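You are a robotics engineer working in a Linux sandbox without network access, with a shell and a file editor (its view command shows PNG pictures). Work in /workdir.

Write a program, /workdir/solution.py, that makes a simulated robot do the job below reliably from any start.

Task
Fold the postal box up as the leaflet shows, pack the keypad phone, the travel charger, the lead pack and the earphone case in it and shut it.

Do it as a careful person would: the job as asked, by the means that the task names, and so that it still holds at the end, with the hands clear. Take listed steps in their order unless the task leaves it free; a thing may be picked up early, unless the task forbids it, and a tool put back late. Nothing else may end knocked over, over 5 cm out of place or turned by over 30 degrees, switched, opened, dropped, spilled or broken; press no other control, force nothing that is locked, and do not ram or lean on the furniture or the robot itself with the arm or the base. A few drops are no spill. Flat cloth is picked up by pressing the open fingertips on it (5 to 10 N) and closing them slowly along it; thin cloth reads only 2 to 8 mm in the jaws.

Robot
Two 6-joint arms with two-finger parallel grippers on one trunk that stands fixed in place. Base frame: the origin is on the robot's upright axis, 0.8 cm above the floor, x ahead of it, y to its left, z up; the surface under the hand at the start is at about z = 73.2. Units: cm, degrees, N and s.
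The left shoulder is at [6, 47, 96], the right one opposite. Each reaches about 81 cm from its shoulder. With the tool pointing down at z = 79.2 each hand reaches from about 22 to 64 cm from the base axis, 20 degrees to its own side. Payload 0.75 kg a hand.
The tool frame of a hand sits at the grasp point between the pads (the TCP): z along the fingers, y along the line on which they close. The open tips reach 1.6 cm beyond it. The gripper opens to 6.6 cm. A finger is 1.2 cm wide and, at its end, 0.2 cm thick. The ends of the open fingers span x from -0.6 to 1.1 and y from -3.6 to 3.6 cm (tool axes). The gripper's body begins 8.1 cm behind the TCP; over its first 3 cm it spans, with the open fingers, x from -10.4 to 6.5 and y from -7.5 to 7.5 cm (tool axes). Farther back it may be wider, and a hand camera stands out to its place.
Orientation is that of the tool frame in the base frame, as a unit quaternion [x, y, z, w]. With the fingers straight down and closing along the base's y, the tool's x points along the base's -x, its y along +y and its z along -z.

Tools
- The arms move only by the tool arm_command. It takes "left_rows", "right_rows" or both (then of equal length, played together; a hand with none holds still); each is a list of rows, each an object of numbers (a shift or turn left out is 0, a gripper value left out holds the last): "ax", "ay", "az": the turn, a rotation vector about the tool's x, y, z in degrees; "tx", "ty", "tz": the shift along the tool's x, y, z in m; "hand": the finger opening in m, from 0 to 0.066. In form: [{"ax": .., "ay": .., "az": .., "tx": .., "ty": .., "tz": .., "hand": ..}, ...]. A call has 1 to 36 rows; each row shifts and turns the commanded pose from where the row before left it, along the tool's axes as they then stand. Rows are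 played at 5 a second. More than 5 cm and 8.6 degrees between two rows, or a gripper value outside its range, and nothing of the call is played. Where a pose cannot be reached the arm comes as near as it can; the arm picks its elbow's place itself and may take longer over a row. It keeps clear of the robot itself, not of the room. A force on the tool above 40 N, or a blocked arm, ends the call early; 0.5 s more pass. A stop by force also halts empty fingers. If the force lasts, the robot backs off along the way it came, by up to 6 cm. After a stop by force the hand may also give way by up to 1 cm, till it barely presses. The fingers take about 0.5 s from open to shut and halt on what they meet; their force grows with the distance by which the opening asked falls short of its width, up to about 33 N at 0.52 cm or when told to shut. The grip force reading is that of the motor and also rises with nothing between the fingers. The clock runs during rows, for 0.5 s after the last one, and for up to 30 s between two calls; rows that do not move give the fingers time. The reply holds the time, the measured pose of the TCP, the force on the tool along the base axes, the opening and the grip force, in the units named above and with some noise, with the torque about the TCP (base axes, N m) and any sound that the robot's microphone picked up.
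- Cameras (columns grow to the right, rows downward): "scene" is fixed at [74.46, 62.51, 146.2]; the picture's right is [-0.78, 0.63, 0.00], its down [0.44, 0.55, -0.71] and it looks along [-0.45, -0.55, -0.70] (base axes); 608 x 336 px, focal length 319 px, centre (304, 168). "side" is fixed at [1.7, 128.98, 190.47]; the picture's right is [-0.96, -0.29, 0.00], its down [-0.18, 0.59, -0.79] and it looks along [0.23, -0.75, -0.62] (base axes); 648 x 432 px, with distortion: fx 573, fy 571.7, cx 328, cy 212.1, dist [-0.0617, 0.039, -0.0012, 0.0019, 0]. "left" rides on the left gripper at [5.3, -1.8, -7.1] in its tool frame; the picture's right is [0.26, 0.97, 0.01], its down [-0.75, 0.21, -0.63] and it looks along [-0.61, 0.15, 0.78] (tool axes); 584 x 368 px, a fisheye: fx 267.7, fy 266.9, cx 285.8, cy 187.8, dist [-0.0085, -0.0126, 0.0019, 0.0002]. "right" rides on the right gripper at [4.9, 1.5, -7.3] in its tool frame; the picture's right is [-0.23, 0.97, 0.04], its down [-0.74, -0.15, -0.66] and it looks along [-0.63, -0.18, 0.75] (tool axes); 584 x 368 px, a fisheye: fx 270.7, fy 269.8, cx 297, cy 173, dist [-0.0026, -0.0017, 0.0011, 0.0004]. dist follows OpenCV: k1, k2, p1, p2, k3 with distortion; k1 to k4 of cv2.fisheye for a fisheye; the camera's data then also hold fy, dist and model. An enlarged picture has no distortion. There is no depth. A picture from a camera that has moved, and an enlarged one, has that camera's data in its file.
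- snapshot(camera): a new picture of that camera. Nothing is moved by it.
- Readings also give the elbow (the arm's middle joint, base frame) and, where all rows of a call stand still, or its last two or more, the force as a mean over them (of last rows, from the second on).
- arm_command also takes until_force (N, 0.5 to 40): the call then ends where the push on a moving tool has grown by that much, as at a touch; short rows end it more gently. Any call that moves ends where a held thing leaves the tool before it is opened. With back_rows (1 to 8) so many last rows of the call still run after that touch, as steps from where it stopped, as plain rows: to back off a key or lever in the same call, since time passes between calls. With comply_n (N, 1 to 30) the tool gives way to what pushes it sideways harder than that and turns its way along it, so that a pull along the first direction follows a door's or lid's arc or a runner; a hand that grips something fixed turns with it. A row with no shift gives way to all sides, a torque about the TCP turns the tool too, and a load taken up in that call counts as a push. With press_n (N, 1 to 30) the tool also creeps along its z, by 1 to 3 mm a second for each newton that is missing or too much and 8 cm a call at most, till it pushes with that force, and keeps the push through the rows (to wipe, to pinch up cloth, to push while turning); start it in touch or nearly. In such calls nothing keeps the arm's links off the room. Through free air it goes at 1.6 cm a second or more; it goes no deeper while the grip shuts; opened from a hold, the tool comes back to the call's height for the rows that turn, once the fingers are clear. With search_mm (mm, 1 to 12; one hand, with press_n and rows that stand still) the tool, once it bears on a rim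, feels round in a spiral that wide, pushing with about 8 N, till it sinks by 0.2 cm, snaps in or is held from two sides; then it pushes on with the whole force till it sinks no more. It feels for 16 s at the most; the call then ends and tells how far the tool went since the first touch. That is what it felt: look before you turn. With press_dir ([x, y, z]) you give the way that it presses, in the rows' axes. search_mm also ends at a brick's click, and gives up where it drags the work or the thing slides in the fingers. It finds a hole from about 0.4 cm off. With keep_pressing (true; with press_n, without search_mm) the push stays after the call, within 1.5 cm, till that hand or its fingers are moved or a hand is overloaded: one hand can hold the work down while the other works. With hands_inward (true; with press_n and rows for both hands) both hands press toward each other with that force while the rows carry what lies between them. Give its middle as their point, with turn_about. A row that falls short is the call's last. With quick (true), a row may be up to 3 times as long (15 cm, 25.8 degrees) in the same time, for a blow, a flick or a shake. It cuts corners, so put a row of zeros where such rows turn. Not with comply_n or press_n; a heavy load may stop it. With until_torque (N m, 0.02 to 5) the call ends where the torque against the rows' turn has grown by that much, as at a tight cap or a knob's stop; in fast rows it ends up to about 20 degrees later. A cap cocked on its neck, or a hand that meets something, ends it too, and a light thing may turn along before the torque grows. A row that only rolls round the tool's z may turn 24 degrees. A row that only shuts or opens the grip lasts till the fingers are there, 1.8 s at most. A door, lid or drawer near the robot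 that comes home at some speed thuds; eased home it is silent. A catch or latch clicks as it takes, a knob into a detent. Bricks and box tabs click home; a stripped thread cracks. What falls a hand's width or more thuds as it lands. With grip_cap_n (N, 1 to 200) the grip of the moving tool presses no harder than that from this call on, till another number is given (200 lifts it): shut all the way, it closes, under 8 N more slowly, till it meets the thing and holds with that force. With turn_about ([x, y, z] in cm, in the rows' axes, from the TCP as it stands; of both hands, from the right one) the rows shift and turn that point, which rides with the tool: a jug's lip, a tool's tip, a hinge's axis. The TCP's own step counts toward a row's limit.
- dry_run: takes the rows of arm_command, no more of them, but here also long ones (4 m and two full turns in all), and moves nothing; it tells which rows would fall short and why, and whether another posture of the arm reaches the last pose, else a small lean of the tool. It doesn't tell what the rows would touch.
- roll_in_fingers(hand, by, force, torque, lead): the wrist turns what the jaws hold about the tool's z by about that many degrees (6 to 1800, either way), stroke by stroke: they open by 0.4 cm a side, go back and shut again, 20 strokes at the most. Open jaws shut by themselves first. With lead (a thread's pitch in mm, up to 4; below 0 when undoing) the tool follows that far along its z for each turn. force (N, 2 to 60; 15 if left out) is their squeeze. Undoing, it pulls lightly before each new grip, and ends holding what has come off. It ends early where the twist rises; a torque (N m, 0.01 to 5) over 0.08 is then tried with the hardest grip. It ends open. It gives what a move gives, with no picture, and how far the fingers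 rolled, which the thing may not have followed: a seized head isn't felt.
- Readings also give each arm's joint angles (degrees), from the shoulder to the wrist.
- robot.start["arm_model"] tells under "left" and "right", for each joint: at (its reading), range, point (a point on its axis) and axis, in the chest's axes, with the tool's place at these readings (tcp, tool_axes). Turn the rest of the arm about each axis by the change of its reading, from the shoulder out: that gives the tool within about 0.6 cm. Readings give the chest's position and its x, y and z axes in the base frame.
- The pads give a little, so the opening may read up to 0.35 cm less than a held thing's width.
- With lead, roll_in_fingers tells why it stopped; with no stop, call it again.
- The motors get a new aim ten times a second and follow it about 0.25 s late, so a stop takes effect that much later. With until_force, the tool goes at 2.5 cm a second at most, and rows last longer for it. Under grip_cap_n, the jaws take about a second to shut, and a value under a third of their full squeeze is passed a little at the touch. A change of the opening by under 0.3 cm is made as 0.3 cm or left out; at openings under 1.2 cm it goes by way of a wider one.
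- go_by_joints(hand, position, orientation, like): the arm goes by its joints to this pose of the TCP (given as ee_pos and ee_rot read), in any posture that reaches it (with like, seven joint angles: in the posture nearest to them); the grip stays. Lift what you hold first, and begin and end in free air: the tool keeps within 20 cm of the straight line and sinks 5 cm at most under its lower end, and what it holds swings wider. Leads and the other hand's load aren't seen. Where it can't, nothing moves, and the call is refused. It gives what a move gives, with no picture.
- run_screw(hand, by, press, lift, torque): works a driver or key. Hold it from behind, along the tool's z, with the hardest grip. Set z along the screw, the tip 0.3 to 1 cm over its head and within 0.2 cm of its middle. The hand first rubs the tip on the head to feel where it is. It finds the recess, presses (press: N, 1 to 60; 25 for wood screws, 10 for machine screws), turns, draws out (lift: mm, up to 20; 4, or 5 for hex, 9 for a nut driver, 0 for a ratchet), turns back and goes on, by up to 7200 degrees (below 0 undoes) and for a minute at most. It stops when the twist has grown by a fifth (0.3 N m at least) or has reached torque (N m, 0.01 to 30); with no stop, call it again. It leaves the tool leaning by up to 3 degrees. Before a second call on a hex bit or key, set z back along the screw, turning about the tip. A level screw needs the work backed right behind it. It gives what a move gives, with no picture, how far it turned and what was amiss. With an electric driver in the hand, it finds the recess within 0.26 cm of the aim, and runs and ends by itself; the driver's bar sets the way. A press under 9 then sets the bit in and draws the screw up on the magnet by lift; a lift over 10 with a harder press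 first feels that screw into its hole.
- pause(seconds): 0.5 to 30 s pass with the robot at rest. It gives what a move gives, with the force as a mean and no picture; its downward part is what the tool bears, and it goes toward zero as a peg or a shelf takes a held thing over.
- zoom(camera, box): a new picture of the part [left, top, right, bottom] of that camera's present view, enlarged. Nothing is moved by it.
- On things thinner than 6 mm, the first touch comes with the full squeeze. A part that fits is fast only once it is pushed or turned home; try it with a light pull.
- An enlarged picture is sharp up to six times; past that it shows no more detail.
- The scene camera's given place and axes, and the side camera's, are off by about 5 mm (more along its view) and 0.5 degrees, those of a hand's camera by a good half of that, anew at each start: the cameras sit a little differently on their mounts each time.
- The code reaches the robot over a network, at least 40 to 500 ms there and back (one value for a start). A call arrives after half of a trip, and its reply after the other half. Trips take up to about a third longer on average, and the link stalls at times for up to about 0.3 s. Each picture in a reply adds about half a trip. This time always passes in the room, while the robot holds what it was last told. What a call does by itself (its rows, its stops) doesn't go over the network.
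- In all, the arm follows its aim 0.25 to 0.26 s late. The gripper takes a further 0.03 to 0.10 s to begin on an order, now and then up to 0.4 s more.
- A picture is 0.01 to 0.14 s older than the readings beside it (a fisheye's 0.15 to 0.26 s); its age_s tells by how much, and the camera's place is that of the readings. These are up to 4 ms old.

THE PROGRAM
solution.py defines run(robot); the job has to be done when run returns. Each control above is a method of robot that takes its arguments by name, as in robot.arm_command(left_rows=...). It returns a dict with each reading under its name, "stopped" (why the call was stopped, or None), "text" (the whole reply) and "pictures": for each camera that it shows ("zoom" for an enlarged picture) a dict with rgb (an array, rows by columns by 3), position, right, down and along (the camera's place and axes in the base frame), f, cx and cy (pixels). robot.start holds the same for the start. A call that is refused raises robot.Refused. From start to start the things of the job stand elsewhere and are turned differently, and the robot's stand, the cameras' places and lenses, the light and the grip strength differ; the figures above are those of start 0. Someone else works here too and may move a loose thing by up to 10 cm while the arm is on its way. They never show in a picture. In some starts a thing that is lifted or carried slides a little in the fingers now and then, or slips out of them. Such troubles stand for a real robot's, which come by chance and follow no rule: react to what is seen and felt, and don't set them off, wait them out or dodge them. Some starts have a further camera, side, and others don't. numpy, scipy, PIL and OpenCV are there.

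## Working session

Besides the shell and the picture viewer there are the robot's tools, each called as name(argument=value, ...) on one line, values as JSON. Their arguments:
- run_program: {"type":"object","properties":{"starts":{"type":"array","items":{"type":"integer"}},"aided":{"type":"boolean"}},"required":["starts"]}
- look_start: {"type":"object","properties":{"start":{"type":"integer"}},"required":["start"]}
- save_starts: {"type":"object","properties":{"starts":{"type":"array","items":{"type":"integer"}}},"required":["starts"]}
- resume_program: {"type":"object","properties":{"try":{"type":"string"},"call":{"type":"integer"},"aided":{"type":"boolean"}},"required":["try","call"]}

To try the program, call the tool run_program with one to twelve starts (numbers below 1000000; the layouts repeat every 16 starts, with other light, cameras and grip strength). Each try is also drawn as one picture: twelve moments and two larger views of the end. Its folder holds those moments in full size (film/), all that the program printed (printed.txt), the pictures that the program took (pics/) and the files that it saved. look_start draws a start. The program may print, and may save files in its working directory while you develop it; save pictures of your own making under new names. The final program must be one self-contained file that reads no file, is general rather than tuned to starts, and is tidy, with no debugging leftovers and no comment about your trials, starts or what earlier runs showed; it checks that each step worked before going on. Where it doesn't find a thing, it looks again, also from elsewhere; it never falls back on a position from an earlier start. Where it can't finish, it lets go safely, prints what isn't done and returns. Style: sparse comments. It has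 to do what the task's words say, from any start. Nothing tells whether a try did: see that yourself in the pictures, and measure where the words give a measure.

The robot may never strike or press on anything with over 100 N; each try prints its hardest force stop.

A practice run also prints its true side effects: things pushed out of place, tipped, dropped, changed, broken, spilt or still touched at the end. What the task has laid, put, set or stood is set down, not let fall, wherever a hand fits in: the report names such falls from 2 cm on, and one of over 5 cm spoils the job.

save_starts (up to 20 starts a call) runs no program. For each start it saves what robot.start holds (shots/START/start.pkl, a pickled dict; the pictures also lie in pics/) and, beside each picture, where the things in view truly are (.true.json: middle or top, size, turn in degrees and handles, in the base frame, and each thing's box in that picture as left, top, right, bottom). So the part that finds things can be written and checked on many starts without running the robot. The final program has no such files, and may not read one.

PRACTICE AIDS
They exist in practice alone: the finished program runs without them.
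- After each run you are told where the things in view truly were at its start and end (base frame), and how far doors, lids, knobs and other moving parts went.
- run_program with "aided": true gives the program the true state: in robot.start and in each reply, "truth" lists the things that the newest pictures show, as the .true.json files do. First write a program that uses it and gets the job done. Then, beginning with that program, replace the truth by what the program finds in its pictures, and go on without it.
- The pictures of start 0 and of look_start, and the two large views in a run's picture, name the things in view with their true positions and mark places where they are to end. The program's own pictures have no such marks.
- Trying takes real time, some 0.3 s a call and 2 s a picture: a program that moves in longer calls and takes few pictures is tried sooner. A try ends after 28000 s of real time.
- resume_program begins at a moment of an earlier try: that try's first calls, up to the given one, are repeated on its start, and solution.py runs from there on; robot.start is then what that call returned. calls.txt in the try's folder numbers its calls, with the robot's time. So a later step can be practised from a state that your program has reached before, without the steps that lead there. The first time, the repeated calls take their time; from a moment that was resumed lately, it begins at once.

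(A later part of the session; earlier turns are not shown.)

View /tmp/o.png

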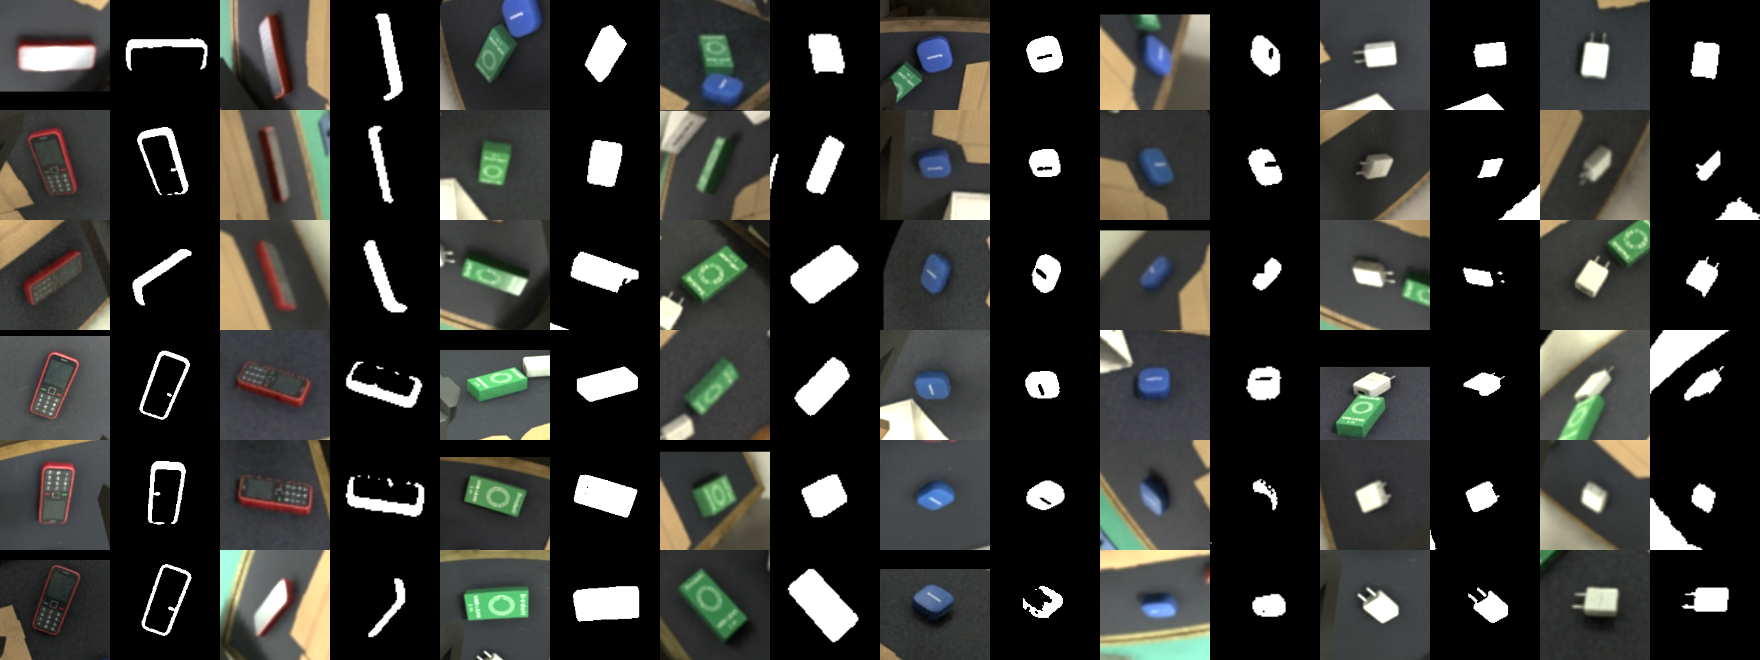

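```bash
cd /workdir; sed -n '/^def main/,$p' runs/065_start6/solution.py; cat runs/065_start6/dev.txt | head -70; cat runs/066_start6/dev.txt; ls runs/069_start6/pics | head -8; tail -3 runs/069_start6/calls.txt; du -sh runs; df -h /workdir | tail -1
```

```text
def main(robot):
    J=Dev.load(robot,'060/a');J.watch=('back','flap','wing+','wing-');J.verbose=0;J.focus=((0,24,0),18)
    J.sweep(Sweep(J.box,'flap',lid2,125));J.focus=((0,8,5),26)
    J.sweep(Lid(J.box,Press((-7,0,7),(-5,0,4),15),120));J.ck('b');J.focus=((0,0,6),22);J.verbose=2
    J.box.angles['back']=35
    mv=Shut(J.box);p=J.stance(mv);a=p.arm;h=J.other(a)
    J.hover(h,Guide.pose(p),0);J.descend(h,Guide.pose(p));h.engaged=False
    J.hover(a,*mv.beside(p)[:2]);J.look();J.descend(a,mv.beside(p).pose)
    J.drive(a,[mv.swung(p,t) for t in np.linspace(mv.edge()[1],155,24)],4);J.look();J.p=p;J.mv=mv;J.ck('c')
    lid,flap=J.box.angles['lid'],J.box.angles['flap']
    J.move(h,J.box.place@[Guide.pose(p,-12,5),Guide.pose(p,-12,10),mv.on_flap(p,lid,flap,1).pose]);J.settle(h)
    for f in np.linspace(flap,115,4): both(J,a,mv.swung(p,155),h,mv.on_flap(p,lid,f))
    J.look()
    for l,f in ((70,114),(75,112),(79,106),(82,100)): both(J,a,mv.swung(p,88+l),h,mv.on_flap(p,l,f))
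    J.look();J.ck('d')
    P=J.box.place
    J.send({a:J.track(a,P@mv.swung(p,174).pose,wrench(-2*Z),mv.swung(p,174).opening),h:J.track(h,P@Guide.pose(p,-9,6),FREE)});J.note(a,mv.swung(p,174))
    J.move(h,P@[Guide.pose(p,-9.5,9.5),Guide.pose(p,-6,9.5)]);J.note(a,mv.swung(p,174))
    J.move(h,P@Guide.pose(p,-6,4.6),wrench(-6*Z),step=.5);J.note(h,mv.swung(p,180));J.look()
    J.move(a,P@shift(0,2,5)@inv(P)@a.goal,FREE);J.note(h,mv.swung(p,180))
    J.move(h,shift(z=[0,10])@h.goal,FREE,step=.7);J.look();robot.pause(seconds=10);J.look()
 plan Sweep flap along=-1.0 pitch=-11.0 lean=-30.2 last_lean=-10.5 spin=180.0 hx=2.5 hy=19.0 hturn=-14.7 hlean=17.8 hpitch=24.2 fault=0.0 score=0.2 right
  look [ 44.4  14.4 176.7] wing+=91 flap=52 back ear+=85 wing-=99 back ear-=84 side+=91 side-=90 inner=95
  look [ 44.4  14.4 176.7] back ear+=85 flap=73 wing+=91 wing-=99 back ear-=84 side+=91 side-=90 rim=84
 plan Lid back along=1.1 pitch=12.0 lean=-45.0 last_lean=-34.1 spin=180.0 hx=2.4 hy=0.2 hturn=-84.6 hlean=6.7 hpitch=28.6 fault=0.0 score=0.2 right
  look [ 44.4  14.5 176.7] inner=95 front=89 rim=84 flap=73 side+=91 front ear+=90 back ear+=85 side-=90 back ear-=84
  look [ 44.3  14.6 176.5] flap=73 inner=95 front=89 rim=84 side+=90 front ear+=90 back ear+=85 back=10 wing+=91
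  look [ 44.3  14.3 176.3] rim=84 flap=73 inner=95 front=89 front ear+=90 side+=90 lid=10 side-=90 back ear+=86 wing+=91
CK b 588 t=1019
 plan Shut back along=0.0 pitch=11.2 lean=-60.1 spin=180.0 hway=0.3 hturn=1.2 hlean=45.2 fault=0.0 score=0.0 right
  look [ 44.3  14.7 176.3] rim=84 front=89 inner=95 flap=73 front ear+=90 lid=10 side+=90 side-=90 wing+=91 wing-=99
    49/nan 10/10 | nan 73 91 99 e [-0.   0.2 -0.3] w 0.0 m0.0  box [-0.  0.  0.] 0 0 
    69/nan 10/14 | nan 73 91 99 e [-0.1  0.1  0.2] w 0.0 m0.5  box [-0.   0.3  0. ] 0 0 
    88/82 10/17 | 82 73 91 99 e [0.1 0.1 0. ] w 0.99 m0.7  box [-0.   0.3  0. ] 0 0 
    90/90 27/24 | 90 nan 91 99 e [ 0.   0.1 -0. ] w 3.46 m0.8  box [-0.   0.4  0. ] 0 0 
    90/90 46/42 | 90 nan 91 99 e [-0.1 -0.   0.3] w 6.03 m1.0  box [-0.   0.4  0. ] 0 0 
    90/90 65/61 | 90 73 nan 99 e [-0.1  0.1  0.2] w 6.56 m1.3  box [-0.   0.4  0. ] 0 0 
    90/90 65/63 | 90 73 nan 99 e [-0.   0.1 -0. ] w 6.56 m1.7  box [-0.   0.4  0. ] 0 0 
  look [ 44.3  15.1 176. ] rim=84 front=89 inner=95 back=90 lid=63 flap=73 front ear+=90 back ear-=90 back ear+=90 wing-=99
CK c 607 t=1052
    90/90 65/64 | 90 73 nan 99 e [-0.2  0.2 -0.1] w 6.53 m0.0  box [0.1 0.3 0. ] 0 0 
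    63/64 73/73 | 90 73 nan 99 e [0.  0.3 0.1] w 0.0 m0.0  box [0.1 0.3 0. ] 0 0 
    90/90 65/65 | 90 81 nan 99 e [-0.1 -0.   0. ] w 6.52 m0.0  box [0.2 0.3 0. ] 0 0 
    63/65 87/81 | 90 81 nan 99 e [-0.1  0.3  0.2] w 0.0 m0.0  box [0.2 0.3 0. ] 0 0 
    90/89 65/65 | 89 98 nan 99 e [-0.1 -0.   0. ] w 6.52 m0.0  box [0.2 0.3 0. ] 0 0 
    63/65 101/98 | 89 98 nan 99 e [-0.2  0.2  0.5] w 0.0 m0.0  box [0.2 0.3 0. ] 0 0 
    90/90 65/64 | 90 126 nan 99 e [-0.1 -0.2  0.1] w 6.54 m0.0  box [0.2 0.4 0. ] -1 0 
    63/64 115/126 | 90 126 nan 99 e [-0.3  0.3  0.7] w 0.0 m0.0  box [0.2 0.4 0. ] -1 0 
  look [ 44.5  15.5 175.5] flap=126 back=90 lid=64 rim=84 inner=95 back ear+=90 front=89 back ear-=90 front ear+=90 wing-=99
    90/90 68/67 | 90 109 nan 99 e [-0.1  0.   0.1] w 6.54 m0.0  box [0.1 0.1 0. ] 1 0 
    70/67 114/109 | 90 109 nan 99 e [-0.2  0.2  0.4] w 0.0 m0.0  box [0.1 0.1 0. ] 1 0 
    90/89 73/74 | 89 107 nan 99 e [-0.3  0.1  0. ] w 6.52 m0.0  box [0.3 0.2 0. ] 1 0 
    75/74 112/107 | 89 107 nan 99 e [-0.2  0.1  0.4] w 0.0 m0.0  box [0.3 0.2 0. ] 1 0 
    90/90 77/76 | 90 106 nan 99 e [-0.3 -0.   0. ] w 6.52 m0.0  box [0.3 0.2 0. ] 1 0 
    79/76 106/106 | 90 106 nan 99 e [-0.2  0.2  0.4] w 0.0 m0.0  box [0.3 0.2 0. ] 1 0 
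    90/89 80/81 | 89 102 nan 99 e [-0.4  0.   0. ] w 6.25 m0.0  box [0.4 0.2 0. ] 1 0 
    82/81 100/102 | 89 102 nan 99 e [-0.2  0.3  0.3] w 0.0 m0.0  box [0.4 0.2 0. ] 1 0 
  look [ 44.9  15.7 175.7] rim=84 flap=102 inner=95 front=89 back=89 lid=81 front ear+=90 back ear+=90 back ear-=90 wing-=99
CK d 620 t=1068
    90/90 82/82 | 90 96 nan 99 e [-0.5  0.3 -0.1] w 6.26 m0.0  box [0.3 0.5 0. ] 0 0 
    90/90 85/82 | 90 95 nan 99 e [-0.6  0.3  0.2] w 6.26 m0.0  box [0.3 0.6 0. ] 0 0 
    90/90 88/86 | 90 93 nan 99 e [-0.6  0.3  0.2] w 6.26 m0.0  box [0.3 0.6 0. ] 0 0 
    90/89 91/91 | 89 89 nan 99 e [-0.6  0.3  0.1] w 6.26 m0.0  box [0.3 0.6 0. ] 0 0 
    90/89 93/93 | 89 87 nan 99 e [-0.6  0.4  0.1] w 6.25 m0.0  box [0.4 0.6 0. ] 0 0 
  look [ 45.3  16.3 176.4] rim=86 back=89 front=89 inner=93 flap=87 lid=93 front ear+=90 back ear-=90 back ear+=90 wing-=99
CK a 626 t=1073
    88/89 93/93 | 89 87 nan 99 e [-0.6  0.2 -0.1] w 6.25 m0.0  box [0. 0. 0.] 0 0 
    85/89 93/93 | 89 87 nan 99 e [-0.6  0.2 -0.4] w 6.23 m0.0  box [0. 0. 0.] 0 0 
    81/88 93/93 | 88 87 nan 99 e [-0.5  0.3 -0.6] w 6.21 m0.0  box [0. 0. 0.] 0 0 
    77/88 93/93 | 88 87 nan 99 e [-0.4  0.4 -0.8] w 6.21 m0.0  box [0. 0. 0.] 0 0 
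    67/88 93/93 | 88 87 91 nan e [-0.4  0.4 -0.7] w 6.21 m0.0  box [0. 0. 0.] 0 0 
    57/88 93/93 | 88 87 91 nan e [-0.4  0.3 -0.7] w 6.21 m0.0  box [0. 0. 0.] 0 0 
  look [ 45.3  16.3 176.4] rim=86 front=89 flap=87 inner=93 back=88 front ear+=90 back ear+=89 back ear-=89 lid=93 wing+=91
    87/88 93/93 | 88 87 91 99 e [ 0.1  0.2 -0.1] w 0.0 m0.0  box [0. 0. 0.] 0 0 
  look [ 45.3  16.3 176.4] rim=86 flap=87 inner=93 front=89 back=88 lid=93 front ear+=90 back ear-=89 back ear+=89 wing+=91
  look [ 45.3  16.3 176.4] rim=86 flap=87 inner=93 front=89 back=88 lid=93 front ear+=90 back ear-=89 back ear+=89 wing+=91
000_left.json
000_left.png
000_right.json
000_right.png
000_scene.json
000_scene.png
000_side.json
000_side.png
58 113.5 s arm_command
59 113.7 s snapshot
60 118.7 s arm_command
1.2G	runs
/dev/vda        252G  2.8G   79G   4% /
```

```bash
cd /workdir; grep -A12 '^def both' runs/065_start6/solution.py; for r in 043 046 048 049 050 052 054 056 058 060; do d=$(ls -d runs/${r}_* 2>/dev/null| head -1); [ -n "$d" ] && echo "== $d" && sed -n '/^def main/,$p' $d/solution.py | cut -c1-220 | head -9; done
```

```text
def both(J,a,sa,h,sh):
    P=J.box.place;tr={}
    for arm,st,extra in ((a,sa,-sh.push*(0,1,0)),(h,sh,0)):
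        tr[arm]=J.track(arm,P@st.pose,wrench(P[:3,:3]@(st.push+extra),P[:3,:3]@(st.point-st.pose[:3,3])),st.opening,step=.4)
    J.send(tr);J.note(a,sa);J.note(h,sh)
def main(robot):
    J=Dev.load(robot,'060/a');J.watch=('back','flap','wing+','wing-');J.verbose=0;J.focus=((0,24,0),18)
    J.sweep(Sweep(J.box,'flap',lid2,125));J.focus=((0,8,5),26)
    J.sweep(Lid(J.box,Press((-7,0,7),(-5,0,4),15),120));J.ck('b');J.focus=((0,0,6),22);J.verbose=2
    J.box.angles['back']=35
    mv=Shut(J.box);p=J.stance(mv);a=p.arm;h=J.other(a)
    J.hover(h,Guide.pose(p),0);J.descend(h,Guide.pose(p));h.engaged=False
    J.hover(a,*mv.beside(p)[:2]);J.look();J.descend(a,mv.beside(p).pose)
== runs/043_start6
def main(robot):
    J=Dev.load(robot,'040/b');J.focus=((0,-12,3),13);J.watch=('side+','side-','front ear+','front ear-');J.verbose=0
    J.sweep(Hem(J.box,base,165));J.ck('c');J.verbose=1
    J.roll(Roll(J.box,base));J.ck('d')
== runs/046_start6
def main(robot):
    J=Dev.load(robot,'045/c');J.watch=('side+','side-','front ear+','front ear-')
    J.roll(Roll(J.box,base));J.ck('d')
== runs/048_start6
def main(robot):
    J=Dev.load(robot,'045/c');J.watch=('side+','side-','front ear+','front ear-')
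    move=Roll(J.box,base);J.verbose=0
    p=J.begin(move);J.lift(move,p);J.descend(p.arm,move.beside(p).pose);J.drive(p.arm,move.stroke(p),5)
    J.p=p;J.mv=move;J.ck('a');J.verbose=1
    J.drive(p.arm,[move.rolled(p,t) for t in np.linspace(0,3,9)],3);J.ck('b')
    J.drive(p.arm,[move.rolled(p,t) for t in np.linspace(3,3.6,4)],2);J.ck('c')
    h=J.other(p.arm);robot.snapshot(camera=h.side);robot.snapshot(camera=p.arm.side)
    handzoom(J,p.arm,(6.17,-6.5,0),4);handzoom(J,p.arm,(-6.17,-6.5,0),4);handzoom(J,h,(6.17,-6.5,0),4)
== runs/049_start6
def main(robot):
    J=Dev.load(robot,'048/c');J.watch=('side+','side-');p=J.p;mv=J.mv;a=p.arm;st=mv.rolled(p,3.6)
    def N(t): print(t,a.grip,a.force,end='');J.note(a,st)
    J.jaws(a,0,rest=3);N('shut')
    for i in range(2):
        J.jaws(a,a.opening+0.4);N('open');J.jaws(a,0,rest=2);N('shut')
    T=a.goal;c=J.box.place@shift(0,-7.6,1.5)
    for r in (-8,-16,-24,0,8,16):
        J.move(a,c@turn(X,r)@inv(c)@T,rest=1);N('roll %d'%r)
== runs/050_start6
def main(robot):
    J=Dev.load(robot,'048/c');J.watch=('side+','side-');p=J.p;mv=J.mv;a=p.arm;st=mv.rolled(p,3.6)
    def N(t): print(t,a.grip,a.force,end='');J.note(a,st)
    J.jaws(a,0,rest=3);N('shut')
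    for i in range(2):
        J.jaws(a,a.opening+0.4);N('open');J.jaws(a,0,rest=2);N('shut')
    T=a.goal;c=J.box.place@shift(0,-7.6,1.5)
    for r in (-8,-12,-15,-8,0):
        J.move(a,c@turn(X,r)@inv(c)@T,rest=1);N('roll %d'%r)
== runs/052_start6
def main(robot):
    J=Dev.load(robot,'048/a');J.watch=('side+','side-');p=J.p;mv=J.mv;a=p.arm;st=mv.rolled(p,5)
    def N(t): print(t,a.grip,a.force,end='');J.note(a,st)
    J.drive(p.arm,[mv.rolled(p,t) for t in np.linspace(0,3,9)],3)
    J.play(a,[mv.rolled(p,t) for t in (3.5,4)]);J.verbose=1;N('4');J.ck('a')
    J.jaws(a,0,grip_cap_n=24);N('shut')
    for t in (4.25,4.5,4.75,5):
        J.play(a,[mv.rolled(p,t)],False,rest=1)
    T=a.goal;c=J.box.place@shift(0,-7.6,1.5)
== runs/054_start6
def main(robot):
    J=Dev.load(robot,'052/a');J.watch=('side+','side-');p=J.p;mv=J.mv;a=p.arm;J.verbose=2
    def stage(inside,height,lean,opening,inward,down):
        crease, tip = J.box.crease('front'), vec(p.along, -inside, height)
        return Stage(hand(crease @ pose(p=tip) @ turn(X, lean) @ shift(y=opening / 2), p.pitch, p.spin), opening,
                     {'front': 90, 'rim': 90, 'inner': 90}, crease[:3, :3] @ (0, inward, -down), apply(crease, tip),-crease[:3, 1])
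    J.play(a,[stage(2.2,1.2,-4,o,3,0) for o in (3,3.5,4)])
    for f in (5,8,11,14):
        J.play(a,[stage(1.5,1.2,-4,4,f,0)],rest=2);print(a.force,a.grip)
== runs/056_start6
def main(robot):
    J=Dev.load(robot,'048/a');J.watch=('side+','side-');p=J.p;mv=J.mv;a=p.arm;st=mv.rolled(p,5)
    def N(t): print(t,a.grip,a.force,end='');J.note(a,st)
    J.drive(p.arm,[mv.rolled(p,t) for t in np.linspace(0,4,12)],3);J.verbose=1
    for cap in (17,21,26,200):
        J.play(a,[mv.rolled(p,t) for t in (4,4.2)])
        J.jaws(a,a.asked,grip_cap_n=cap)
        J.play(a,[mv.rolled(p,t) for t in np.linspace(4.3,5,5)])
        J.jaws(a,0,rest=3);N('shut')
== runs/058_start6
def main(robot):
    J=Dev.load(robot,'057/b');J.watch=('lid','back');J.focus=((0,18,0),22);J.verbose=1;J.heard=''
    J.sweep(Sweep(J.box,'wing+',lid,176));J.ck('a')
    J.sweep(Sweep(J.box,'wing-',lid,176));J.ck('b')
    J.sweep(Sweep(J.box,'flap',lid2,130));J.ck('c')
== runs/060_start6
def main(robot):
    J=Dev.load(robot,'059/b');J.watch=()
    J.sweep(Sweep(J.box,'wing+',lid,172));J.ck('a')
    J.sweep(Sweep(J.box,'flap',lid2,150));J.ck('b')
    J.focus=((0,10,6),26);J.watch=('flap','back ear+','back ear-')
    J.sweep(Lid(J.box,Press((-7,0,7),(-5,0,4),15),120));J.ck('c')
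```

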